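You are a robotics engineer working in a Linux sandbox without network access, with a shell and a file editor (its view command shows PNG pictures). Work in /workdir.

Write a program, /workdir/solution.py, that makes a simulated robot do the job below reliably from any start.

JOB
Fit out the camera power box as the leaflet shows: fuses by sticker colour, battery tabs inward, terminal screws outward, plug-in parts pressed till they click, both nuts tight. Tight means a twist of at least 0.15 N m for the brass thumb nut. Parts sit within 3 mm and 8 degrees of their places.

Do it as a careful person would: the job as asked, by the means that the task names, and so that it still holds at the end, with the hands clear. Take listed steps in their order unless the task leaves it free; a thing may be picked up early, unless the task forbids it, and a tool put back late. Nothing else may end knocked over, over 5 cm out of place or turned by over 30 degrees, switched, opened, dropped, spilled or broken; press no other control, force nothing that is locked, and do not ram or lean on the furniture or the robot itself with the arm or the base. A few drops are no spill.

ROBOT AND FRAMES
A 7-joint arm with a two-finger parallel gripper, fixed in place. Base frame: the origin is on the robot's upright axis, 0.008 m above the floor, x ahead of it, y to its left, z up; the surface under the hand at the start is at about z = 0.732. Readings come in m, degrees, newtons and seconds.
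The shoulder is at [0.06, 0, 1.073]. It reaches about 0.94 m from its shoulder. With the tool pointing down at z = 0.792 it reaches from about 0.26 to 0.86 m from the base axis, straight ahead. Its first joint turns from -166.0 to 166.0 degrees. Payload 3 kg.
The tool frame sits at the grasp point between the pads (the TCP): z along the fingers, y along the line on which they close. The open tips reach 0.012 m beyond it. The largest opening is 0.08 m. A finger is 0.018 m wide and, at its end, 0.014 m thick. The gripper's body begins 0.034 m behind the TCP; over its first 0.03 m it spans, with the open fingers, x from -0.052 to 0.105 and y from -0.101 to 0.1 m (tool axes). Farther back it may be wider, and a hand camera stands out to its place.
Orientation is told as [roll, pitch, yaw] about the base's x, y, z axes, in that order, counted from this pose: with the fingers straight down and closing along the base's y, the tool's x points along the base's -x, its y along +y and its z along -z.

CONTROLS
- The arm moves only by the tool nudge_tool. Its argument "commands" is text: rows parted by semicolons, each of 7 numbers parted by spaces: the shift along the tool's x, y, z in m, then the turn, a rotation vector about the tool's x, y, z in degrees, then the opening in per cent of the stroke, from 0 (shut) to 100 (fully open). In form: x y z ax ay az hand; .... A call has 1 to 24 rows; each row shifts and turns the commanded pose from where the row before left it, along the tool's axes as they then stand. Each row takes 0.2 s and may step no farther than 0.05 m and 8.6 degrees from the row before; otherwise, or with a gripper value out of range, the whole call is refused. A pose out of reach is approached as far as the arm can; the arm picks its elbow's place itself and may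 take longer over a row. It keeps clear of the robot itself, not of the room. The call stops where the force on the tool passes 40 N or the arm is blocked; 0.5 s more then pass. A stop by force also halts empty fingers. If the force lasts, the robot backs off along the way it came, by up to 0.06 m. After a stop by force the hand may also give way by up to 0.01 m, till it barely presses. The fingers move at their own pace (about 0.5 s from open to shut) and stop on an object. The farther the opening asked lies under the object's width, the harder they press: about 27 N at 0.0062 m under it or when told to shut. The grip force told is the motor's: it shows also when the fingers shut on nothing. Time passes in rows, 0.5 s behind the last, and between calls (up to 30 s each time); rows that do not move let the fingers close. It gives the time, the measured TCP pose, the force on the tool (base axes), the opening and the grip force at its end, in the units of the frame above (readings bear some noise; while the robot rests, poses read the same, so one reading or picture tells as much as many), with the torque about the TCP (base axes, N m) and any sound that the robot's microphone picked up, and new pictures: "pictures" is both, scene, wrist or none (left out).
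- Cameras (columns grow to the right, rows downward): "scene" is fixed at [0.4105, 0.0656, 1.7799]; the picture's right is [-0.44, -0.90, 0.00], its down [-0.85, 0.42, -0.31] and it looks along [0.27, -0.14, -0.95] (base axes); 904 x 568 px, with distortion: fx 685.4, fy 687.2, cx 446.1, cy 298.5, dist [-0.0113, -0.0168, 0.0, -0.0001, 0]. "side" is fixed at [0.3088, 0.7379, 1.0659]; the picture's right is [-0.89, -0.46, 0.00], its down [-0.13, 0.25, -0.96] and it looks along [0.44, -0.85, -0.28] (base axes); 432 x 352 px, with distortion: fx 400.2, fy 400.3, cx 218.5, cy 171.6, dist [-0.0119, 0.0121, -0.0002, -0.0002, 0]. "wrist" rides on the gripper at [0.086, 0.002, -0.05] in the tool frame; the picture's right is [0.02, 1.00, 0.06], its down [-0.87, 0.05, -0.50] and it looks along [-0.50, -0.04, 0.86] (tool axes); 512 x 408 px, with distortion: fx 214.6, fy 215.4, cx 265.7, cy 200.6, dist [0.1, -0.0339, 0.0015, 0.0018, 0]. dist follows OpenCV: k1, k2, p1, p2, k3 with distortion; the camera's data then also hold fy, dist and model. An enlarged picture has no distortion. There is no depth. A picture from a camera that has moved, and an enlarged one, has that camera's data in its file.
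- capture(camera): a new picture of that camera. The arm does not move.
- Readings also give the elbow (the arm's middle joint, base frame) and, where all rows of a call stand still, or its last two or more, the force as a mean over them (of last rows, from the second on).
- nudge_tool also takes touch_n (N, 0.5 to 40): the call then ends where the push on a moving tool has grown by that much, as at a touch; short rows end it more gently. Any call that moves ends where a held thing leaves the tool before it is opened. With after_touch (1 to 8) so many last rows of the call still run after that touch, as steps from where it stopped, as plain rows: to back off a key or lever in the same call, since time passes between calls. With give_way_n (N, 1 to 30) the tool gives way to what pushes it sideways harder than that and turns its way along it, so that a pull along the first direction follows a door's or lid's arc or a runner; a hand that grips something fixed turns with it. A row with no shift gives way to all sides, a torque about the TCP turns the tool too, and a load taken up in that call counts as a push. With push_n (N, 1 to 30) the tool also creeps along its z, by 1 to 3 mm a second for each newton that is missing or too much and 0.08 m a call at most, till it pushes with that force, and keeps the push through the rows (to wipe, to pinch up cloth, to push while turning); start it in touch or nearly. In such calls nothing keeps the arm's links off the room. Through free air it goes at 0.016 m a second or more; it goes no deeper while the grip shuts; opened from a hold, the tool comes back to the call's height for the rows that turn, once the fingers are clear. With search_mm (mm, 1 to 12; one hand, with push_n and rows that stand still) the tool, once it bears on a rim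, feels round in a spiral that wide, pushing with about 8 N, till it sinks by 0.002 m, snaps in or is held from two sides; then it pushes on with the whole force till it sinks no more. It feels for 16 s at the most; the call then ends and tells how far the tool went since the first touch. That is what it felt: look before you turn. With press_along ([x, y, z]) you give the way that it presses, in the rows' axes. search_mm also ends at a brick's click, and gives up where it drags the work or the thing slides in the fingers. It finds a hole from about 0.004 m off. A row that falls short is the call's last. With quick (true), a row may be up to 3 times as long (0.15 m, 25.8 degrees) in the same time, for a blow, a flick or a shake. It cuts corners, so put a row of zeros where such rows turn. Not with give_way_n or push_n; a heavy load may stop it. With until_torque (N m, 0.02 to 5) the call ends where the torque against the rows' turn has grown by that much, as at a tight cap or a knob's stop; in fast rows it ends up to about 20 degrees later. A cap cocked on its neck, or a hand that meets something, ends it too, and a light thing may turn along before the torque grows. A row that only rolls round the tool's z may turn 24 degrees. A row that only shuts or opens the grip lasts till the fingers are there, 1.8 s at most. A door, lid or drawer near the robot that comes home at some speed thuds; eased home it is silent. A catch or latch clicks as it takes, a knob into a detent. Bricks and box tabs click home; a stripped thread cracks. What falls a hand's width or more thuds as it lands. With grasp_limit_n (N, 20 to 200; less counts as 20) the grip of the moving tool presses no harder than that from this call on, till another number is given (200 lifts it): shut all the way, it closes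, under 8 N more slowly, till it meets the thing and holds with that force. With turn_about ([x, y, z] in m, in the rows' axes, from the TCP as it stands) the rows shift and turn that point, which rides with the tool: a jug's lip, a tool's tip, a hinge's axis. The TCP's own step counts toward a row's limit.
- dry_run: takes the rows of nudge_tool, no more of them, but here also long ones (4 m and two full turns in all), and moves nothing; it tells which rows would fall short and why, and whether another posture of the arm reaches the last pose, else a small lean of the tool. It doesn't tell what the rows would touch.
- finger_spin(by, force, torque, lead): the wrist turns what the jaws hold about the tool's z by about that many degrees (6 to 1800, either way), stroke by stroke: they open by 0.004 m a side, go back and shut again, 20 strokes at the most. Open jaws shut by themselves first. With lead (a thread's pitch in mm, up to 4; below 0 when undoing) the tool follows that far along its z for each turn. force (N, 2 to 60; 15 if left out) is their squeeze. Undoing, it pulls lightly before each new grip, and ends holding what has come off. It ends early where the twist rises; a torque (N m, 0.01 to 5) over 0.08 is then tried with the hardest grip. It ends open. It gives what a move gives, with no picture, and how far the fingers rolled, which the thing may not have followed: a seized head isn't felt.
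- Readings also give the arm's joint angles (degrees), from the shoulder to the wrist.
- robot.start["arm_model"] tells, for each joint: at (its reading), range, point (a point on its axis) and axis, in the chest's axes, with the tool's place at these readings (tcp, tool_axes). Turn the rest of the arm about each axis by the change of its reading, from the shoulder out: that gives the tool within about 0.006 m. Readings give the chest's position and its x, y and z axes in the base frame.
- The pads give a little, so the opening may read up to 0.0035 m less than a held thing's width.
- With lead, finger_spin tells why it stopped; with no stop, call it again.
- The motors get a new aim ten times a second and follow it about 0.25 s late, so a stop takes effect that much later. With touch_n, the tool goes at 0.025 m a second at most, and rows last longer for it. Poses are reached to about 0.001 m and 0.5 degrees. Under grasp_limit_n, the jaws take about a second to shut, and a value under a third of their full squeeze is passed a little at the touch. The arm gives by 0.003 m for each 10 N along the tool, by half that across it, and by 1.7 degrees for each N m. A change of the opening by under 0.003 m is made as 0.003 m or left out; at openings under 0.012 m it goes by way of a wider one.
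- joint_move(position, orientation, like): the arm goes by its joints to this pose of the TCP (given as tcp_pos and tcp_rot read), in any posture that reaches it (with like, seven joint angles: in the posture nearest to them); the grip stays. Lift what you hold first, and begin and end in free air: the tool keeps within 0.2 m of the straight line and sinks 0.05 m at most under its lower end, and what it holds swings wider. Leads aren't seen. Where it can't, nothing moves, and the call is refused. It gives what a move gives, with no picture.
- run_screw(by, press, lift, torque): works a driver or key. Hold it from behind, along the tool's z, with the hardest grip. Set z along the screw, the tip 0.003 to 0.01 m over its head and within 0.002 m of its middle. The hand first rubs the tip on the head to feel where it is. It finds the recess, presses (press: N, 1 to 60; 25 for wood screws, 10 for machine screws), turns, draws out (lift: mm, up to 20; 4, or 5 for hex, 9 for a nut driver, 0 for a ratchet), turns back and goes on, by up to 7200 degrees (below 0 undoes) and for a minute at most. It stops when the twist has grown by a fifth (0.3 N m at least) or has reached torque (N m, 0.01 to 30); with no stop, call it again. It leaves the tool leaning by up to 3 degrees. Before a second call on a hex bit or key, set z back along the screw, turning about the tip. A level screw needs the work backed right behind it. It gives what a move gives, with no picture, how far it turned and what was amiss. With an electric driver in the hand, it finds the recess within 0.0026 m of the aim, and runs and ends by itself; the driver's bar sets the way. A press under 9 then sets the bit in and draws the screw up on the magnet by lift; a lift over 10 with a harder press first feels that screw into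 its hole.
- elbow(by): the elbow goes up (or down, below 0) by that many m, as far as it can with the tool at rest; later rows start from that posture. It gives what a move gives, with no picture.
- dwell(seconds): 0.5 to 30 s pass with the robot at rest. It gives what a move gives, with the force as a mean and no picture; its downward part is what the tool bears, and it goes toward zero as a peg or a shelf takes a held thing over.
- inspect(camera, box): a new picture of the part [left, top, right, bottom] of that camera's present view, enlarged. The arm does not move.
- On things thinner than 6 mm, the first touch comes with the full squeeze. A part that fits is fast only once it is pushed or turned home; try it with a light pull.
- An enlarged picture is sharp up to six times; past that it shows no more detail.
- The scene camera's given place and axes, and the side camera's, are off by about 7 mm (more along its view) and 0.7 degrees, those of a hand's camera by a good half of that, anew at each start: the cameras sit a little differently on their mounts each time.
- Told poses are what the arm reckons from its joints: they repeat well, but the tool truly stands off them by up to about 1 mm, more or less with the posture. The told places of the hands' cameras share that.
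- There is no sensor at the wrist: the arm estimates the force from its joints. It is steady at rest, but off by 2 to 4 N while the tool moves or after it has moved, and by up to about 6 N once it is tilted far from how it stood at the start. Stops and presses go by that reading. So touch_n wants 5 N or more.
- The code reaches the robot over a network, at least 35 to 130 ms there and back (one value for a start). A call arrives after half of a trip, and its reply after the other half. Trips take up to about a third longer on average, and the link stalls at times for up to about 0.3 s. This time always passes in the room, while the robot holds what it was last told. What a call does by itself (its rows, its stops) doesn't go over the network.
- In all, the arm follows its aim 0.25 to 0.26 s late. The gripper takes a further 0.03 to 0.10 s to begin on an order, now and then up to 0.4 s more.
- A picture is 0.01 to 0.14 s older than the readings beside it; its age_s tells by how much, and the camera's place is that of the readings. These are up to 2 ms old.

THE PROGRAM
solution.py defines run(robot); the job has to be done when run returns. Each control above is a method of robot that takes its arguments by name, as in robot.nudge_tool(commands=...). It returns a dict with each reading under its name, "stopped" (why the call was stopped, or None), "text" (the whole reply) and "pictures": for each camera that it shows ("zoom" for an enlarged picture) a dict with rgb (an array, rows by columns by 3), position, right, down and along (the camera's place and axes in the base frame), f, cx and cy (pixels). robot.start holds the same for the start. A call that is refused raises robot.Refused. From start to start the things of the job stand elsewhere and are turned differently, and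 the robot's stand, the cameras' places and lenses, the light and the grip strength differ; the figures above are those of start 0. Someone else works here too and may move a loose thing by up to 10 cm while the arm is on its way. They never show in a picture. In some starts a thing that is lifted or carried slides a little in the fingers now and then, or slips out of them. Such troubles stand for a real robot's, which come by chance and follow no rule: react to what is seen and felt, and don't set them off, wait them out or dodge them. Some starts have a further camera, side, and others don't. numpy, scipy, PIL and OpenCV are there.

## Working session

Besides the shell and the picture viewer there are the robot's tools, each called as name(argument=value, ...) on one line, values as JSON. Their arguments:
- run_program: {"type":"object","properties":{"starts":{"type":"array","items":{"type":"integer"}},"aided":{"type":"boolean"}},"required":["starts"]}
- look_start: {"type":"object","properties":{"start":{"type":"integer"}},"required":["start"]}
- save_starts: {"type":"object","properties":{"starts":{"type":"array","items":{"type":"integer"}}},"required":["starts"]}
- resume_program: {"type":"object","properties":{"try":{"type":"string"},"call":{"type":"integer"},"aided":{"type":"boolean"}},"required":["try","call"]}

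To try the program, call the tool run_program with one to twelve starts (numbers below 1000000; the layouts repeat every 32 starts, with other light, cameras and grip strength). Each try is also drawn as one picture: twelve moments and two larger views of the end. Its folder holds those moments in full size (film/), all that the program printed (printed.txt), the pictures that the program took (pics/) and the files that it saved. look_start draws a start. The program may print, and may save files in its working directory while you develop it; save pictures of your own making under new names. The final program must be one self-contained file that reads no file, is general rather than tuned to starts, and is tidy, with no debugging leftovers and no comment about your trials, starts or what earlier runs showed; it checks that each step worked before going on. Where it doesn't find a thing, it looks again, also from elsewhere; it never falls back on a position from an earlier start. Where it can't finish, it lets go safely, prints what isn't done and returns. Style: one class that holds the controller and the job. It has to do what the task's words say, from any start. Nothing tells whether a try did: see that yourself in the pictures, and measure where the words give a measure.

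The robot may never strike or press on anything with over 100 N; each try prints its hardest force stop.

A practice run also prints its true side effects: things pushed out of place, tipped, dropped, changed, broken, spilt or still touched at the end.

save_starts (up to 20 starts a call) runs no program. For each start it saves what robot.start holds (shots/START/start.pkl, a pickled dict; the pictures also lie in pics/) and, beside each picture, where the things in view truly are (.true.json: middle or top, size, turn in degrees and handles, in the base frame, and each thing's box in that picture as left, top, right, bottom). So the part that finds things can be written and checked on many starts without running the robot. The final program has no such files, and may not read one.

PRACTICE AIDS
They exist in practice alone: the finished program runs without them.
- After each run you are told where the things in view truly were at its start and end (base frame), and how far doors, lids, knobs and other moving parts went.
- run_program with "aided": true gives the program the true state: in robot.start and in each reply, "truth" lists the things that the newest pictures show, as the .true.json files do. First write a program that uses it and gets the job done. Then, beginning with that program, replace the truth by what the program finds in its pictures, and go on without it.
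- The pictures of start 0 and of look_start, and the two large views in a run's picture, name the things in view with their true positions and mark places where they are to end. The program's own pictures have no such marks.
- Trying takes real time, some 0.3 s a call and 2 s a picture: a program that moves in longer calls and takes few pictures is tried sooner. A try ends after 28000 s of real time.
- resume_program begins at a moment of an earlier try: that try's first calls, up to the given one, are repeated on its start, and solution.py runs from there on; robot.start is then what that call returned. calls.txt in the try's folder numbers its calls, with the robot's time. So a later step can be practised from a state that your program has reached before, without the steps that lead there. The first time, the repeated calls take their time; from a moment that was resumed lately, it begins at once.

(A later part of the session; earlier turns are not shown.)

```bash
cd /workdir && sed -n 1440,1820p solution.py
```

```text
        """Slide the part along under the finger tips; returns it as it is seen afterwards."""
        self.rise()
        self.opening = move.opening
        self.line_up(shifted(move.tool, 3 * Z), 0.5)
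        path = [self.aim] * 3
        for corner in shifted(move.path, Z * (self.aim - move.tool)[2, 3]):
            path += list(between(path[-1], corner, 4.5, 5.1))
        self.follow(path, push_n=6)
        self.forget(part)
        dragged = self.note(part.kind, self.tool @ move.hold)
        self.move(shifted(self.aim, 8 * Z), 4)
        self.track_box()
        dragged = self.look_again(dragged)
        change = inv(part.frame) @ dragged.frame @ part.kind.alike
        if norm(change[0, :3, 3]) < 2 and norm(rotvec(change)).min() < 10:
            self.mishaps.append(move.tool)
            raise RuntimeError(f'the {part.kind.name} did not follow the fingers')
        return dragged

    def slide_mat(self, point, distance):
        """Slide the mat's side near a point to the back (or front), with the shut fingers against a holder or rail."""
        way, tools = np.sign(distance) * self.mat[:3, 1], []
        for x, y, _, depth, _ in SOCKETS['fuse holder'] + SOCKETS['terminal holder'] + RAILS:
            middle = apply(self.mat, np.array([x, y, MAT]) * self.scale) + 13.8 * Z
            tools += [pose(middle - way * (depth / 2 + finger + 3), self.mat[:3, :3] @ tool_axes(yaw))
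                      for yaw, finger in ((0, 14.5), (90, 8.75), (180, 14.5), (270, 8.75))]
        tools = np.array(tools)[reachable(np.array(tools))]
        merit = self.room_for(tools, np.zeros(len(tools)), self.obstacles())[0] - 0.002 * norm(tools[:, :3, 3] - point)
        if merit.max(initial=-np.inf) == -np.inf:
            raise RuntimeError('there is no room to take hold of the mat')
        tool = tools[merit.argmax()]
        self.rise()
        self.opening = SHUT
        self.line_up(shifted(tool, 12 * Z), 0.5)
        if self.creep(tool) > 2:
            self.mishaps.append(tool)
            raise RuntimeError('the fingers did not get down to the mat')
        # A push bends the arm down, which would pin the mat to the table unless the hand rises as it takes the load.
        loaded = shifted(tool, 10 * way + Z * (4 if distance > 0 else 0))
        self.follow([*between(self.aim, loaded, 3), *between(loaded, shifted(loaded, way * abs(distance)), 3)])
        self.follow(between(self.aim, shifted(self.tool, -4 * way), 4))
        self.note_slide(pose(0.65 * way * ((self.tool - tool)[:3, 3] @ way)), True)
        self.track_box(True)
        for part in self.loose_parts():
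            if not self.on_mat(part) and clearance(part.blocks, self.fixtures[1:]).min() < 3:
                self.forget(part)
        self.unsure = True

    def let_go(self, opening):
        """Open the fingers, anew while a pad is caught on the part, and rise; returns the part as it should lie."""
        part, self.held = self.note(self.held.kind, self.tool @ self.held.frame), None
        start, opening = self.tool, max(opening, self.gap + 3.2)
        self.set_fingers(opening)
        for _ in range(4):
            if norm((self.tool - start)[:2, 3]) < 1.8 or norm(self.force) < 4:
                break
            self.set_fingers(0, gently=True)
            self.follow([shifted(self.aim, Z)])
            self.set_fingers(opening)
        self.rise()
        return part

    def feel_in(self, place, entry, touch):
        """Lower the part into an opening, trying round about till it goes in; returns whether it did."""
        target = place @ inv(self.held.frame)
        for x, y in TRIALS:
            trial = shifted(target, levelled(place)[:3, :3] @ (x, y, 0))
            if (x, y) == (0, 0):
                self.line_up(shifted(trial, Z * (entry + 3)))
            else:
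                self.run_path([shifted(self.aim, 2 * Z), shifted(trial, Z * (entry + 2))])
            self.creep(shifted(trial, -0.8 * Z), 1.5, touch)
            if self.tool[2, 3] - target[2, 3] < np.clip(entry - 4, 1.8, 8):
                return True
        return False

    def press(self, force, travel):
        """Push straight down, giving way to the sides, till a click; returns whether there was one."""
        self.sounds, rest, lowest = '', self.force, self.tool[2, 3] - travel
        self.creep(shifted(self.aim, -travel * Z), 2, 6)
        for _ in range(20):
            push = self.force - rest
            if 'snap' in self.sounds or push[2] > force or self.tool[2, 3] < lowest:
                break
            sideways = 0.08 * (push - push.clip(-1.5, 1.5)) * (1, 1, 0)
            deeper = np.clip((force - push[2]) / 5, 1, 2.5)
            if self.follow(between(self.aim, shifted(self.aim, sideways - Z * deeper), 1.3)):
                break
        self.follow(between(self.aim, shifted(self.tool, -0.5 * Z), 4))
        return 'snap' in self.sounds

    def plug_in(self, step, place):
        """Feel for the socket and push the part in; returns whether it went in."""
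        target = place @ inv(self.held.frame)
        for reach in (3, 5):
            self.line_up(shifted(target, Z * (step.entry + 7)))
            self.sounds = ''
            self.creep(target, 2, 6)
            if 'snap' not in self.sounds:
                self.follow([self.aim] * 4, push_n=28, search_mm=reach, press_along=(-self.aim[2, :3]).tolist())
            step.clicked, offset = 'snap' in self.sounds, (self.tool - target)[:3, 3]
            if step.clicked or offset[2] < step.entry - 2 and norm(offset[:2]) < 2:
                return True
        return False

    def stand_over(self, part, point, opening):
        """Bring the empty fingers straight down to a point over the part, turned so that the hand has room."""
        tools = np.array([pose(point, tool_axes(bearing(point - SHOULDER) + yaw)) for yaw in (45, 0, 90, -45)])
        room = clearance(moved(shifted(tools, -10 * Z), hand_blocks(opening)[2:]), self.obstacles([part])).min(1)
        self.rise()
        self.opening = opening
        self.line_up(tools[np.argmax(room + 100 * reachable(tools) - 5 * self.mishaps_at(tools))], 0.4)

    def press_home(self, step, part):
        """Press on a part that stands in its socket with the shut fingers."""
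        self.stand_over(part, apply(step.seat, Z * (step.kind.half[2] + step.entry + 15)), SHUT)
        step.clicked = self.press(33, step.entry + 5)

    def relax(self, push):
        """Take all strain off the arm but a light push down, since a spin keeps up the force that it starts with."""
        for _ in range(6):
            strain = self.force - push * Z
            if norm(strain) < 1.8:
                return
            self.follow([shifted(self.aim, strain * (0.12, 0.12, 0.3))])

    def spin(self, turn, squeeze=60, torque=NUT_TORQUE):
        """Turn the nut, then unwind the wrist at the nut's new height; returns whether the torque was reached."""
        height = self.tool[2, 3]
        reply = self.read(self.robot.finger_spin(by=turn, force=squeeze, torque=torque, lead=PITCH))
        self.aim, self.opening = self.tool.copy(), self.gap
        level = shifted(self.aim, Z * (height - PITCH * reply['fingers rolled'] / 360 - self.aim[2, 3]))
        self.follow([level @ pose(axes=rot(-Z * back)) for back in np.arange(0, max(1, self.joints[6] - 50), 8)])
        return 'torque asked' in reply['text']

    def start_nut(self, step, place):
        """Set the nut on its stud and run it down, but not so far that it tips the strap."""
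        if not self.feel_in(shifted(place, 6 * Z), step.entry - 6, 6):
            return False
        self.relax(2)
        self.held = None
        for _ in range(3):
            if self.spin(600, 15, 0.07):
                break
        return True

    def tighten(self, step, part):
        """Turn the nut till it resists with the torque, and give it a last firm twist; returns whether it did."""
        self.track_box()
        self.stand_over(part, np.append(step.seat[:2, 3], part.frame[2, 3] + 6), 32.0)
        tight = any(self.spin(700) for _ in range(4))
        self.spin(70, torque=1.5 * NUT_TORQUE)
        return tight

    # -------------------------------------------------------------------------- the job

    def list_steps(self):
        """The leaflet's steps in order, each with its part's seat and how far above that the way in begins."""
        def step(kind, x, y, bottom, rim, clicks=False, yaw=0):
            seat = self.box @ pose(np.array([x, y, bottom]) * self.scale - Z * kind.hull[:, 2].min(), rot(Z * yaw))
            return Record(kind=kind, seat=seat, entry=(rim - bottom) * self.scale, clicks=clicks, clicked=False,
                          tight=False, done=False)

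        def plugs(kinds, bottom, clicks=True, yaw=0):
            return [step(kind, x, y, bottom, rim, clicks, yaw)
                    for kind, (x, y, _, _, rim) in zip(kinds, SOCKETS[kinds[0].shape])]

        kinds = self.kinds
        return [plugs([kinds['supply']], FLOOR), plugs([kinds['battery']], FLOOR, False),
                [step(kinds['strap'], *np.mean(STUDS, 0), 41.3, STUD_TOP)],
                [step(kinds['nut'], x, y, 49.4, STUD_TOP) for x, y in STUDS], plugs([kinds['relay']], 0),
                plugs(self.stickers, 3.1, yaw=90), plugs([kinds['terminal']] * 6, 0.9)]

    @staticmethod
    def in_seat(part, step, up=2.2, lean=6.5):
        errors = inv(step.seat) @ part.frame @ part.kind.alike
        turned = angle(errors[0, :3, 2], Z) if part.kind.shape == 'nut' else norm(rotvec(errors)).min()
        return part.kind is step.kind and norm(errors[0, :2, 3]) < 2.4 and -2.2 < errors[0, 2, 3] < up and turned < lean

    def check_seat(self, step, part):
        """Judge a part at its seat, after sending it home if it stands short of that; returns it as last seen."""
        if not self.in_seat(part, step, step.entry, 12):
            self.track_box()
        if self.in_seat(part, step, step.entry, 12):
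            if step.clicks and not step.clicked:
                self.press_home(step, part)
                part = self.look_again(part)
            elif step.kind.shape == 'nut' and not self.in_seat(part, step):
                self.tighten(step, part)
        if not self.in_seat(part, step):
            self.track_box()
            part = self.look_again(part, (1, 2))
        step.done = part.fitted = self.in_seat(part, step) and step.clicked == step.clicks
        return part

    def install(self, step, move):
        """Bring the held part into its seat and check it there."""
        if step.clicks:
            entered = self.plug_in(step, move.place)
        elif step.kind.shape == 'nut':
            entered = self.start_nut(step, move.place)
        else:
            entered = self.feel_in(move.place, step.entry, 9)
        if not entered:
            raise RuntimeError(f'the {step.kind.name} did not go in')
        part = self.let_go(move.release) if self.held else self.note(step.kind, step.seat)
        return self.check_seat(step, self.look_again(part))

    def carry_out(self, part, move, step=None):
        """Make a planned move; returns the part as it is seen afterwards."""
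        if move.goal == 'drag':
            return self.drag(part, move)
        self.pick(part, move)
        if move.goal == 'seat':
            return self.install(step, move)
        if move.goal == 'table':
            self.travel(move.place @ inv(self.held.frame))
            self.creep(shifted(move.place @ inv(self.held.frame), -0.7 * Z))
        elif not self.feel_in(move.place, 6, 6):
            raise RuntimeError('the fuse did not go into the holder')
        placed = self.let_go(move.release)
        placed.set_out = part.set_out + 1 if step else 0
        return self.look_again(placed)

    def helps(self, part, move):
        """Whether the move gets the part any further; once it is set out on the table, it has to be turned."""
        if move is None:
            return False
        turned = self.turns_needed(part.kind, move.place) < self.turns_needed(part.kind, part.frame)
        return move.goal != 'table' or not part.set_out or turned

    def make_way(self, part, step, depth=2):
        """Park one of the loose parts that hinder this one; returns whether that was possible."""
        others = self.loose_parts([part])
        move = self.plan(part, step, others)
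        if move is None or step and not self.helps(part, move):
            return False
        tools = np.array([move.tool, move.place @ inv(move.hold)])
        bodies = join([*moved(tools, hand_blocks(move.opening)), moved(move.place, part.kind.blocks)])
        for other in others:
            if clearance(bodies, other.blocks).min() < 3:
                other = self.look_again(other)
                aside = self.plan(other)
                if aside:
                    self.carry_out(other, aside)
                if aside or depth and self.make_way(other, None, depth - 1):
                    return True
        return False

    def mat_offsets(self):
        """The mat's two sides, and how far each has been drawn to the front."""
        sides = np.array([(-340, 0, 0), (370, 0, 0)])
        return apply(self.mat, sides), -apply(inv(self.mat_home) @ self.mat, sides)[:, 1]

    def draw_nearer(self, points):
        """Draw the mat nearer if one of these points on it is too far for the upright hand; returns whether it did."""
        far = [point for point in points if not reachable(pose(point, tool_axes(bearing(point - SHOULDER))), 707)]
        if not far or self.mat_offsets()[1].max() > 135:
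            return False
        self.slide_mat(far[0], -40)
        return True

    def push_mat_back(self):
        sides, offsets = self.mat_offsets()
        self.slide_mat(sides[offsets.argmax()], min(40, offsets.max() - 10))

    def advance(self, steps):
        """Take the part that is nearest to being fitted, and move it on for as long as that helps."""
        self.track_box()
        if self.draw_nearer(step.seat[:3, 3] for step in steps):
            return
        for step, part in itertools.product(steps, self.loose_parts()):
            if not step.done and self.in_seat(part, step, step.entry, 12) and self.check_seat(step, part).fitted:
                return
        waiting = {step.kind.name: step for step in reversed(steps) if not step.done}
        parts = sorted((part for part in self.loose_parts() if part.kind.name in waiting),
                       key=lambda part: (self.turns_needed(part.kind, part.frame), -part.set_out))
        if not parts:
            raise RuntimeError(f'no {" or ".join(waiting)} was found')
        part = next((part for part in parts if self.helps(part, self.plan(part, waiting[part.kind.name]))), None)
        if part:
            part, step = self.look_again(part), waiting[part.kind.name]
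            for _ in range(4):
                move = None if step.done else self.plan(part, step)
                if not self.helps(part, move):
                    break
                part = self.carry_out(part, move, step)
        elif not (self.draw_nearer(part.frame[:3, 3] for part in parts if self.on_mat(part))
                  or any(self.make_way(part, waiting[part.kind.name]) for part in parts)):
            for part in parts:
                part.set_out = 0
            self.mishaps = []
            raise RuntimeError(f'no way was found to take the {" or the ".join(waiting)}')

    def put_aside(self):
        """Lay what the hand still holds on the table."""
        part = Record(kind=self.held.kind, frame=self.tool @ self.held.frame)
        spot = self.free_spots(part, False)[0]
        lean = heading(self.tool)[0]
        axes = rot(-lean) @ self.tool[:3, :3]
        bodies = moved(pose(axes=axes), join([hand_blocks(self.gap), moved(self.held.frame, part.kind.blocks)]))
        target = pose(spot - Z * corners(bodies)[:, 2].min(), axes)
        self.travel(target)
        self.creep(shifted(target, -Z))
        self.let_go(self.gap + 16)

    def clear_hand(self):
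        """Get the hand empty and clear of things."""
        if self.cramped:
            self.unfold()
        if self.held:
            self.put_aside()
        if self.opening < self.gap - 1:
            self.set_fingers(self.gap + 4)
        self.rise()
        self.opening = 80.0

    def persist(self, action, finished, tries):
        """Repeat an action till it is finished, taking stock anew after each failure; returns whether it was."""
        failures_in_a_row = 0
        for _ in range(tries):
            if finished() or failures_in_a_row == 12:
                break
            try:
                if self.unsure:
                    place = self.tool[:3, 3]
                    self.clear_hand()
                    if self.steps:
                        self.track_box()
                        self.search(place)
                        self.unsure = False
                action()
                failures_in_a_row = 0
            except (RuntimeError, self.robot.Refused) as trouble:
                print(f'Trying again: {trouble}')
                failures_in_a_row += 1
                self.unsure = True
        return finished()

    def tighten_nuts(self, steps):
        """Tighten the nuts in turn and twice over, since each one tips the strap under the other."""
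        for last_round, step in itertools.product((False, True), reversed(steps)):
            nut = next(part for part in self.parts if self.in_seat(part, step))
            step.tight = self.tighten(step, nut) and last_round

    def fit_out(self):
        """Take the leaflet's steps in order, up to one that cannot be done."""
        for steps in self.groups:
            tries = 8 + 5 * len(steps)
            if not self.persist(lambda: self.advance(steps), lambda: all(step.done for step in steps), tries):
                return
            if steps[0].kind.shape == 'nut':
                if not self.persist(lambda: self.tighten_nuts(steps), lambda: all(step.tight for step in steps), 3):
                    return

    def withdraw(self):
        for action in (self.clear_hand, self.clear_hand, lambda: self.travel(self.home)):
            try:
                action()
            except (RuntimeError, self.robot.Refused) as trouble:
                print(f'While withdrawing: {trouble}')

    def run(self):
        if self.persist(self.measure_box, lambda: bool(self.stickers), 3):
            self.groups = self.list_steps()
            self.steps = sum(self.groups, [])
            self.fit_out()
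            mat_back = self.persist(self.push_mat_back, lambda: self.mat_offsets()[1].max() < 25, 8)
            left = [step.kind.name for step in self.steps if not step.done]
            left += ['tightening a nut' for step in self.steps if step.kind.shape == 'nut' and not step.tight]
            left += [] if mat_back else ['sliding the mat back']
        else:
            left = ['the whole job, as the box could not be made out']
        self.unsure = False
        self.withdraw()
        print(f'Not done: {", ".join(left)}.' if left else 'The power box is fitted out.')


def run(robot):
    PowerBoxFitter(robot).run()
```

```bash
cd /workdir && cat q5.py; python q5.py 068; ls runs | tail -15
```

```text
import sys
from dev import *
# the last wide picture of the box in each run
ims=[];labs=[]
for r in sorted(glob.glob('runs/%s_*'%sys.argv[1])):
    fs=sorted(glob.glob(r+'/pics/*_zoom.png'),key=lambda p:int(p.split('/')[-1].split('_')[0]))
    f=[f for f in fs[-16:] if json.load(open(f[:-3]+'json'))['f']<400][-1]
    ims.append(np.array(Image.open(f).convert('RGB').rotate(180))); labs.append(r[5:])
sheet(ims,'t.png',4,470,labs)
065_start24
066_start24
067_start24
068_start102
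068_start103
068_start54
068_start55
068_start56
068_start57
068_start58
068_start59
068_start60
068_start61
068_start62
068_start63
```

View /workdir/t.png

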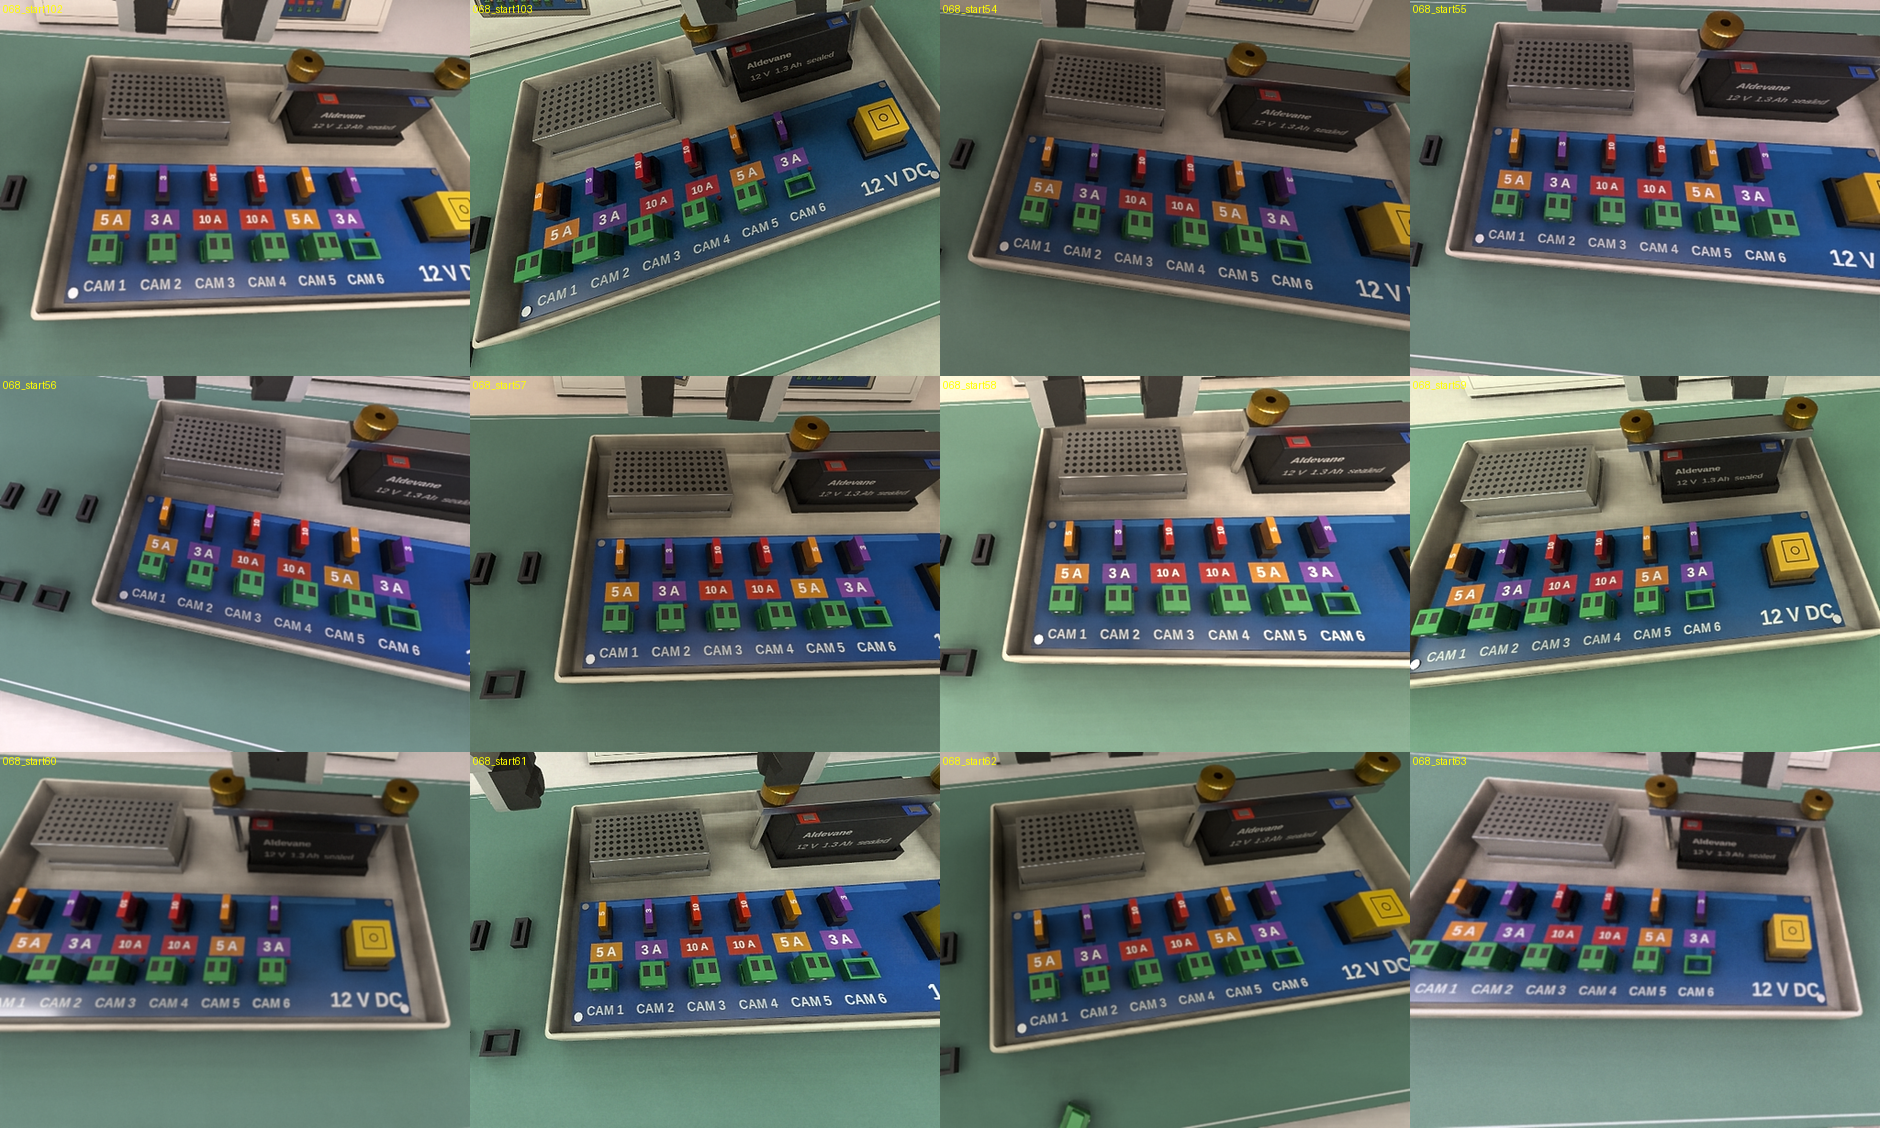

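```bash
cd /workdir && sed -n 800,1130p solution.py
```

```text
            board = self.board_in(self.photograph(point, 900), height)
            for tilt in (0, -12, 10) if board else ():
                self.travel(self.viewpoint(board.centre, 290, tool_axes(bearing(board.centre - SHOULDER), tilt), 0, 28))
                view = self.photograph(board.centre, 430)
                board = self.board_in(view, height) or board
                self.note_cast(view)
                ends = self.sticker_row(view, board)
                if ends and board.whole:
                    self.box = pose(np.mean(ends, 0), rot(Z * bearing(ends[1] - ends[0])))
                    return view
        raise RuntimeError('the box was not found')

    def adjust(self, sightings):
        """Fit the box's pose, its scale and the camera's seat to (view, box points, pixels, normals)."""
        def errors(values):
            self.box, self.scale = pose(values[:3], rot(Z * values[3])), values[4] / 100
            self.mount_error = pose(values[5:8], rot(values[8:]))
            found = [(values[4:] - (97, 0, 0, 0, 0, 0, 0)) / (6, 8, 8, 10, 0.8, 0.8, 0.8)]
            for view, points, pixels, normals in sightings:
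                view.eye = view.told @ self.mount_error
                found.append(np.sum((project(view, self.in_box(*points.T)) - pixels) * normals, -1))
            return np.concatenate(found)

        guess = np.r_[self.box[:3, 3], bearing(self.box[:3, 0]), self.scale * 100,
                      self.mount_error[:3, 3], rotvec(self.mount_error)]
        left = errors(least_squares(errors, guess, loss='soft_l1', f_scale=0.5).x)
        self.mat = self.mat_home = self.box
        self.fixtures, self.keep_out = self.on_site(join([mat_blocks(), box_blocks()])), self.on_site(keep_out_blocks())
        return np.median(np.abs(left))

    def sticker_sightings(self, view):
        centres = self.in_box(COLUMNS, 0, 0)
        for sticker in self.stickers_in(view, self.box[2, 3]):
            column = np.argmin(norm(centres - sticker))
            if norm(centres[column] - sticker) < 15:
                yield view, np.array([X * COLUMNS[column]] * 2), project(view, sticker), np.eye(2)

    def measure_box(self):
        """Look at the board from all round, to place the box and to learn how the camera sits on the hand."""
        views = [self.find_box()]
        sightings = list(self.sticker_sightings(views[0]))
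        self.adjust(sightings)
        for yaw, tilt, roll, distance, sideways, forward in (
                (-80, 0, 0, 200, 22, 12), (-40, -10, 0, 320, -22, 38), (0, 0, -15, 230, 20, 38), (0, 25, 0, 160, 0, 20),
                (0, 0, 15, 230, -20, 4), (45, 0, 0, 320, 22, 4), (90, 0, 0, 180, -22, 25), (170, 0, 0, 200, 0, 10),
                (170, 30, 0, 280, 15, 35)):
            point, axes = self.in_box(20, 0, 0), tool_axes(bearing(self.box[:3, 3] - SHOULDER) + yaw, tilt, roll)
            target = self.viewpoint(point, distance, axes, sideways, forward)
            if reachable(target) and self.headroom(shifted(target, [-20 * Z, 5 * Z])).min() > 11:
                self.travel(target)
                views.append(self.photograph(point, 320))
                sightings += self.sticker_sightings(views[-1])
                self.adjust(sightings)
        edges = board_edges()
        for tolerance in (5, 4, 3, 2.5, 2.5):
            sightings = []
            for view in views:
                match = match_edges(view, self.box[None], edges * [[self.scale], [1], [1], [1]])
                good = (match.weight[0] > 0) & (match.distance[0] < tolerance)
                covers = join([self.fixtures, view.fingers])
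                good &= ~hidden(self.in_box(*edges[:, 0].T) + 0.8 * Z, view.eye[:3, 3], covers)
                sightings.append((view, edges[good, 0], match.target[0, good], match.normal[0, good]))
            error = self.adjust(sightings)
        if error > 0.6:
            raise RuntimeError('the pictures of the box do not agree')
        self.kinds = kit(self.scale)
        self.read_colours(views[0])

    def match_box(self, views, reach, step):
        """The box's best pose within so many steps of where it was, and its score."""
        edges = board_edges() * [[self.scale], [1], [1], [1]]
        for view in views:
            covers = join([self.obstacles(), view.fingers])
            edges = edges[~hidden(apply(self.box, edges[:, 0]) + 0.8 * Z, view.eye[:3, 3], covers)]
        grid = np.mgrid[-reach:reach + 1, -reach:reach + 1, -2:3].reshape(3, -1).T * step
        frames, level = self.box @ pose(grid * (1, 1, 0), rot(grid * Z * 0.7)), np.eye(6)[:, [0, 1, 5]]
        frames = refine(views, frames, edges[::3], (12, 8), level)
        frames = best_distinct(frames, edge_support(views, frames, edges[::3]), 30)
        frames = refine(views, np.array([self.box, *frames]), edges, (8, 5, 3, 2, 2), level)
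        scores = edge_support(views, frames, edges, tolerance=2.5)
        return frames[scores.argmax()], scores.max()

    def track_box(self, with_mat=False):
        """See where the box stands now. It slides on the mat, unless it was the mat that was moved."""
        for attempt, (reach, step, width, least) in enumerate(((4, 6, 340, 0.7), (13, 8, 480, 0.3))):
            views = self.look_at(self.in_box(20, 0, 0), 0.65 * width, width, attempt=attempt)
            frame, score = self.match_box(views, reach, step) if views else (None, 0)
            if score > least:
                self.note_slide(frame @ inv(self.box), with_mat)
                return
        raise RuntimeError('the box is no longer where it was')

    def on_mat(self, part):
        return corners(part.blocks)[:, 2].min() > self.in_box(0, 0, MAT - 4)[2]

    def note_slide(self, motion, with_mat):
        """Carry along all that moves with the box, or with the box and the mat."""
        self.box, self.mat = motion @ self.box, motion @ self.mat if with_mat else self.mat
        self.fixtures = join([moved(self.mat, scaled(mat_blocks(), self.scale)), self.on_site(box_blocks())])
        for step in self.steps:
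            step.seat = motion @ step.seat
        for part in self.parts:
            if part.fitted or with_mat and self.on_mat(part):
                part.frame, part.blocks = motion @ part.frame, moved(motion, part.blocks)

    def read_colours(self, view):
        """Take the light's colour cast from the mat in front of the box, then read the stickers."""
        pixels = project(view, self.in_box(np.linspace(-100, 170, 60), np.array([[-75], [-85], [-95]]), MAT))
        mat = np.log(np.median(sample(view.rgb, pixels), (0, 1)) + 8)
        self.cast = (mat - mat[1] - MAT_COLOUR).astype(np.float32)
        vars(view).pop('masks', None)
        fuses = [kind for kind in self.kinds.values() if kind.shape == 'fuse']
        self.stickers = []
        for x in COLUMNS:
            pixels = project(view, self.in_box(x + np.linspace(-10, 10, 11), np.linspace(-5, 5, 7)[:, None], 0))
            self.stickers.append(max(fuses, key=lambda kind: sample(self.colour_mask(view, kind.colour), pixels).sum()))

    # -------------------------------------------------------------------------- seeing the parts

    def colour_mask(self, view, colour):
        if not hasattr(view, 'masks'):
            logs = np.log(cv2.GaussianBlur(view.rgb.astype(np.float32), (0, 0), 1) + 8) - self.cast
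            red, blue, light = logs[..., 0] - logs[..., 1], logs[..., 2] - logs[..., 1], logs.mean(-1)
            around = cv2.morphologyEx(light, cv2.MORPH_CLOSE, np.ones((17, 17), np.uint8))
            is_red = (red > 0.35 + 0.4 * np.abs(blue)) & (blue < 0.4 * red)
            is_green = (red + blue < -0.58) & (red < -0.3) & (blue < -0.18)
            is_blue, is_grey = (blue > 0.2) & (red < 0), (np.abs(red) < 0.2) & (np.abs(blue) < 0.25)
            view.masks = {
                'red': is_red, 'grey': is_grey, 'green': is_green, 'not green': ~is_green,
                'amber': (blue < -0.3) & (red > -0.1) & ~is_red,
                'purple': (blue > 0.25) & (red > 0.08) & (blue > 0.6 * red),
                'black': is_grey | (light < np.percentile(light[::4, ::4], 70) - 0.3),
                'by red': ndimage.maximum_filter(is_red, 23), 'by blue': ndimage.maximum_filter(is_blue, 23),
                'ink': light < around - 0.25,
            }
        return view.masks[colour]

    def unexplained(self, view, colour, margin=0.5, also=()):
        """Where the colour shows apart from the known parts and these further blocks."""
        known = [part.blocks for part in self.parts if part.kind.colour == colour or part.kind.shape == 'battery']
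        mask = self.colour_mask(view, colour) & ~silhouette(view, join([*known, *also]), margin)
        return cv2.morphologyEx(mask.astype(np.uint8), cv2.MORPH_OPEN, np.ones((3, 3)))

    def spots_seen(self, views, frame, spots, colour, covers):
        """For each spot that faces a camera, whether it has this colour."""
        seen = []
        for view in views:
            points, eye = apply(frame, spots[:, 0]), view.eye[:3, 3]
            pixels = project(view, points)
            shown = (angle(spots[:, 1] @ frame[:3, :3].T, eye - points) < 77) & in_picture(view, pixels)
            shown &= ~hidden(points, eye, join([covers, view.fingers]))
            seen += list(sample(self.colour_mask(view, colour), pixels[shown]))
        return np.array(seen, float)

    def rate(self, views, kind, frames, around):
        """How well each pose of the part agrees with the pictures in edges, colour and marks."""
        solid = kind.blocks.copy()
        solid[0, :2, 4] *= 0.72 if kind.shape == 'nut' else 1
        covers = [join([around, moved(frame, solid)]) for frame in frames]
        scores = edge_support(views, frames, kind.edges, covers)
        if kind.large:
            crosswise = kind.edges[np.abs(kind.edges[:, 1, 0]) < 0.9]
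            scores = np.minimum(scores, 1.45 * edge_support(views, frames, crosswise, covers))
        for i, frame in enumerate(frames):
            if scores[i] > 0.25:
                spots = kind.spots
                if kind.colour == 'grey' or kind.shape == 'nut':
                    spots = spots[spots[:, 1] @ frame[2, :3] > 0.55]
                coloured = self.spots_seen(views, frame, spots, kind.colour, covers[i])
                scores[i] *= min(1, 1.25 * (1 + coloured.sum()) / (1 + len(coloured)))
                marks = np.concatenate([[0.5]] + [self.spots_seen(views, frame, spot, colour, covers[i])
                                                  for colour, spot in kind.marks])
                scores[i] *= 0.75 + 0.5 * marks.mean()
            else:
                scores[i] = 0
        return scores * (0.7 if kind.shape in ('battery', 'supply') else 1)

    def guesses_by_colour(self, views, kind, point):
        """Poses of all attitudes where the part's colour lies thickest in every view."""
        steps = np.arange(-18, 19, 2.0)
        heights = np.arange(self.in_box(0, 0, TABLE)[2] + 2, point[2] + 35, 2)
        grid = np.stack(np.meshgrid(point[0] + steps, point[1] + steps, heights), -1).reshape(-1, 3)
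        depth = 1
        for view in views:
            mask = self.unexplained(view, kind.colour)
            cv2.fillPoly(mask, [c for c in cv2.findContours(mask, cv2.RETR_LIST, cv2.CHAIN_APPROX_SIMPLE)[0]
                                if cv2.contourArea(c) < 2500], 1)
            from_rim = cv2.distanceTransform(np.pad(mask[1:-1, 1:-1], 1), cv2.DIST_L2, 3)
            depth = depth * sample(from_rim, project(view, grid))
        places, least = [], max(4, 0.3 * depth.max())
        while len(places) < 4 and depth.max() > least:
            places.append(grid[depth.argmax()])
            depth[norm(grid - places[-1]) < 9] = 0
        faces = rot([(0, 0, 0)] if len(kind.turns) == 24 else [(0, 0, 0), (90, 0, 0), (0, 90, 0)])
        leans = rot([(0, 0, 0), (35, 0, 0), (-35, 0, 0), (0, 35, 0), (0, -35, 0)])
        yaws = spins(20)[:5 if len(kind.turns) == 24 else 10]
        axes = (yaws[:, None, None] @ leans[:, None] @ faces).reshape(-1, 3, 3)
        return pose(np.reshape(places, (-1, 1, 3)), axes).reshape(-1, 4, 4)

    def guesses_by_lines(self, views, kind):
        """Poses, upright or on its side, in which a straight line in a picture is a long top edge of the part."""
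        guesses = []
        for view in views:
            lines = [cv2.createLineSegmentDetector().detect(channel)[0] for channel in cv2.split(view.rgb)[:2]]
            lines = np.concatenate([np.zeros((0, 1, 4))] + [found for found in lines if found is not None])
            for level, roll in ((TABLE, 0), (MAT + 3, 0), (RIM - 10, 0), (MAT - 3, 90)):
                length, width, height = np.abs(rot(X * roll) @ kind.half)
                ends = on_level(view, lines.reshape(-1, 2, 2), self.in_box(0, 0, level)[2] + 2 * height)
                share = norm(ends[:, 1] - ends[:, 0]) / (2 * length)
                for start, end in ends[(share > 0.45) & (share < 1.15)]:
                    frame = pose((start + end) / 2, rot(Z * bearing(end - start)))
                    spare = length - norm(end - start) / 2
                    guesses += [frame @ pose((x, side * width, -height), rot(X * roll))
                                for side in (-1, 1) for x in ((-spare, spare) if spare > 4 else (0,))]
        guesses = np.reshape(guesses, (-1, 4, 4))
        inner = inner_points(kind, guesses)
        share = np.mean([sample(self.colour_mask(view, kind.colour), project(view, inner)) for view in views], (0, 2))
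        guesses = guesses[share > 0.6]
        return guesses[np.abs(clearance(moved(guesses, kind.blocks), self.obstacles(), 15.0)[:, 0]) < 12]

    @staticmethod
    def at_rest(kind, frames, around):
        """Whether the part would lie on something in these poses without sinking into it."""
        bodies, is_stud = moved(frames, kind.blocks), around[:, :2, 4].max(1) < 4
        sunk = -clearance(bodies, around[~is_stud]).min(1)
        return (clearance(bodies, around).min(1) < 1.8) & (sunk < (5 if kind.shape == 'nut' else 2))

    def locate(self, views, kind, point, hints=()):
        """The part's best pose near a point, and its score."""
        seats = [step.seat for step in self.steps if step.kind.shape == kind.shape and not step.done]
        seats += [place for place, merit in self.holder_places(kind) if not merit]
        hints = [*hints, *(seat for seat in seats if norm(seat[:3, 3] - point) < (100 if kind.large else 25))]
        guesses = self.guesses_by_lines(views, kind) if kind.large else self.guesses_by_colour(views, kind, point)
        if not len(guesses) + len(hints):
            return None, 0
        frames = refine(views, np.array([*guesses, *hints]), kind.core, (30, 20, 12))
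        near = norm((frames[:, :3, 3] - point)[:, :2]) < (100 if kind.large else 22)
        frames = frames[np.argsort(-edge_support(views, frames, kind.core) * near)[:min(80, max(1, near.sum()))]]
        frames = refine(views, frames, kind.core, (10, 6, 4))
        nudges = pose(np.vstack([np.zeros(3)] + [np.eye(3) * length for length in (-6, -3, -1.2, 1.2, 3, 6)]))
        for _ in range(2):
            frames = best_distinct(frames, edge_support(views, frames, kind.core), 4)
            level = (levelled(frames)[:, None] @ nudges).reshape(-1, 4, 4)
            frames = refine(views, np.concatenate([frames, level, frames[0] @ nudges]), kind.core, (10, 6, 4, 3))
        frames = best_distinct(frames, edge_support(views, frames, kind.core), 4 if len(kind.turns) > 4 else 10)
        frames = np.array([*(frames[:, None] @ kind.turns).reshape(-1, 4, 4), *hints])
        frames = np.concatenate([refine(views, frames, kind.edges, (7, 4, 3)),
                                 refine(views, levelled(frames), kind.edges, (7, 4, 3), np.eye(6)[:, [0, 1, 2, 5]])])
        around = self.obstacles()
        frames = frames[self.at_rest(kind, frames, around)]
        if not len(frames):
            return None, 0
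        around = around[clearance(around, moved(frames, kind.blocks[:1])[:, 0], 60.0) < 60]
        scores = self.rate(views, kind, frames, around)
        scores *= np.where(angle(upmost(frames), Z) < 0.2, 1, 0.88 if kind.large else 0.97)
        return frames[scores.argmax()], scores.max()

    # -------------------------------------------------------------------------- keeping track of the parts

    def note(self, kind, frame):
        frame = min(frame @ kind.alike, key=lambda variant: round(angle(upmost(variant), Z)))
        self.parts.append(Record(kind=kind, frame=frame, blocks=moved(frame, kind.blocks), fitted=False, set_out=0))
        return self.parts[-1]

    def forget(self, part):
        self.parts = without(self.parts, [part])

    def missing(self):
        wanted = Counter(step.kind.name for step in self.steps) - Counter(part.kind.name for part in self.parts)
        return [self.kinds[name] for name in wanted]

    def study(self, point, kinds, attempt=0, hints=()):
        """Look closely at a place and note the part of one of these kinds that lies there, if any."""
        size = max(kind.half.max() for kind in kinds)
        distance, width = (165, 110) if size < 12.5 else (165, 140) if size < 30 else (200, 220)
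        views = self.look_at(point, distance, width, attempt=attempt)
        fits = [(*self.locate(views, kind, point, hints), kind) for kind in kinds if views]
        frame, score, kind = max(fits, key=lambda fit: fit[1], default=(None, 0, None))
        expected = score > 0 and any(norm((frame - hint)[:3, 3]) < 3 for hint in hints)
        return self.note(kind, frame) if score > (0.44 if expected or attempt > 1 else 0.5) else None

    def in_work_area(self, points):
        x, y, z = apply(inv(self.box), points).T / self.scale
        at_leaflet, in_bin = (y > 215) & (x > -200) & (x < 290), (x > 490) & (y > 10)
        return (np.abs(x) < 680) & (y > -400) & (y < 330) & (z < 100) & ~at_leaflet & ~in_bin

    def surface_behind(self, view, point):
        """Where the line of sight through a point comes to rest on something."""
        points = np.array([on_level(view, project(view, point), height)
                           for height in self.in_box(0, 0, np.arange(108, TABLE + 4, -4))[:, 2]])
        return points[max(0, np.sum(~hidden(points - 4 * Z, view.eye[:3, 3], self.obstacles())) - 1)]

    def outlines(self, view, kind, least):
        """The likeliest places of a large part in a wide picture; it stands out from the mat by its lack of colour."""
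        frames = self.guesses_by_lines([view], kind)
        frames = frames[self.in_work_area(frames[:, :3, 3])]
        if not len(frames):
            return []
        frames = refine([view], frames, kind.core, (8, 5, 3, 2), np.eye(6)[:, [0, 1, 5]])
        mat, box = (silhouette(view, self.on_site(b)) for b in (block(*MAT_AREA, MAT, MAT), block(*BOX_AREA, MAT, RIM)))
        share = sample(mat & ~box & self.colour_mask(view, 'grey'), project(view, inner_points(kind, frames))).mean(1)
        scores = edge_support([view], frames, kind.edges, tolerance=2.5) * (1 + 2 * np.minimum(share, 0.6))
        places = []
        while len(places) < 2 and scores.max() > least:
            places.append(frames[scores.argmax(), :3, 3])
            scores[norm(frames[:, :3, 3] - places[-1]) < 50] = 0
        return places

    def traces(self, view, attempt):
        """Places in a wide picture where missing parts may lie, each with the kinds that it may be."""
        large = [kind for kind in self.missing() if kind.large]
        for kind in large[::-1]:
            yield from ((point, large) for point in self.outlines(view, kind, 0.35 if attempt else 0.7))
        printed = {'green': [block(x, y, width, depth, 0, top) for x, y, width, depth, top in SOCKETS['terminal']]}
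        for x, kind in zip(COLUMNS, self.stickers):
            printed.setdefault(kind.colour, []).append(block(x, 0, *STICKER, -1, 0))
        for colour in ('amber', 'green', 'purple', 'red'):
            kinds = [kind for kind in self.missing() if kind.colour == colour]
            mask = self.unexplained(view, colour, 2, [self.on_site(join(printed.get(colour, [])))])
            for blob in blobs(view, mask, self.box[2, 3] - 8) if kinds else ():
                ends = [np.append((blob.centre[:2] + end) / 2, blob.centre[2]) for end in blob.hull]
                for point in [blob.centre] + (ends if blob.sides[1] > 50 else []):
                    point = self.surface_behind(view, point)
                    if 40 < blob.area < 4000 and self.in_work_area(point):
                        yield point, kinds

    def has_gone(self, view, part):
        """Whether a picture shows that the part is no longer where it was."""
        seen = self.spots_seen([view], part.frame, part.kind.spots, part.kind.colour, self.obstacles([part]))
        if len(seen) < 4 or not in_picture(view, project(view, corners(part.blocks))).all():
            return False
```

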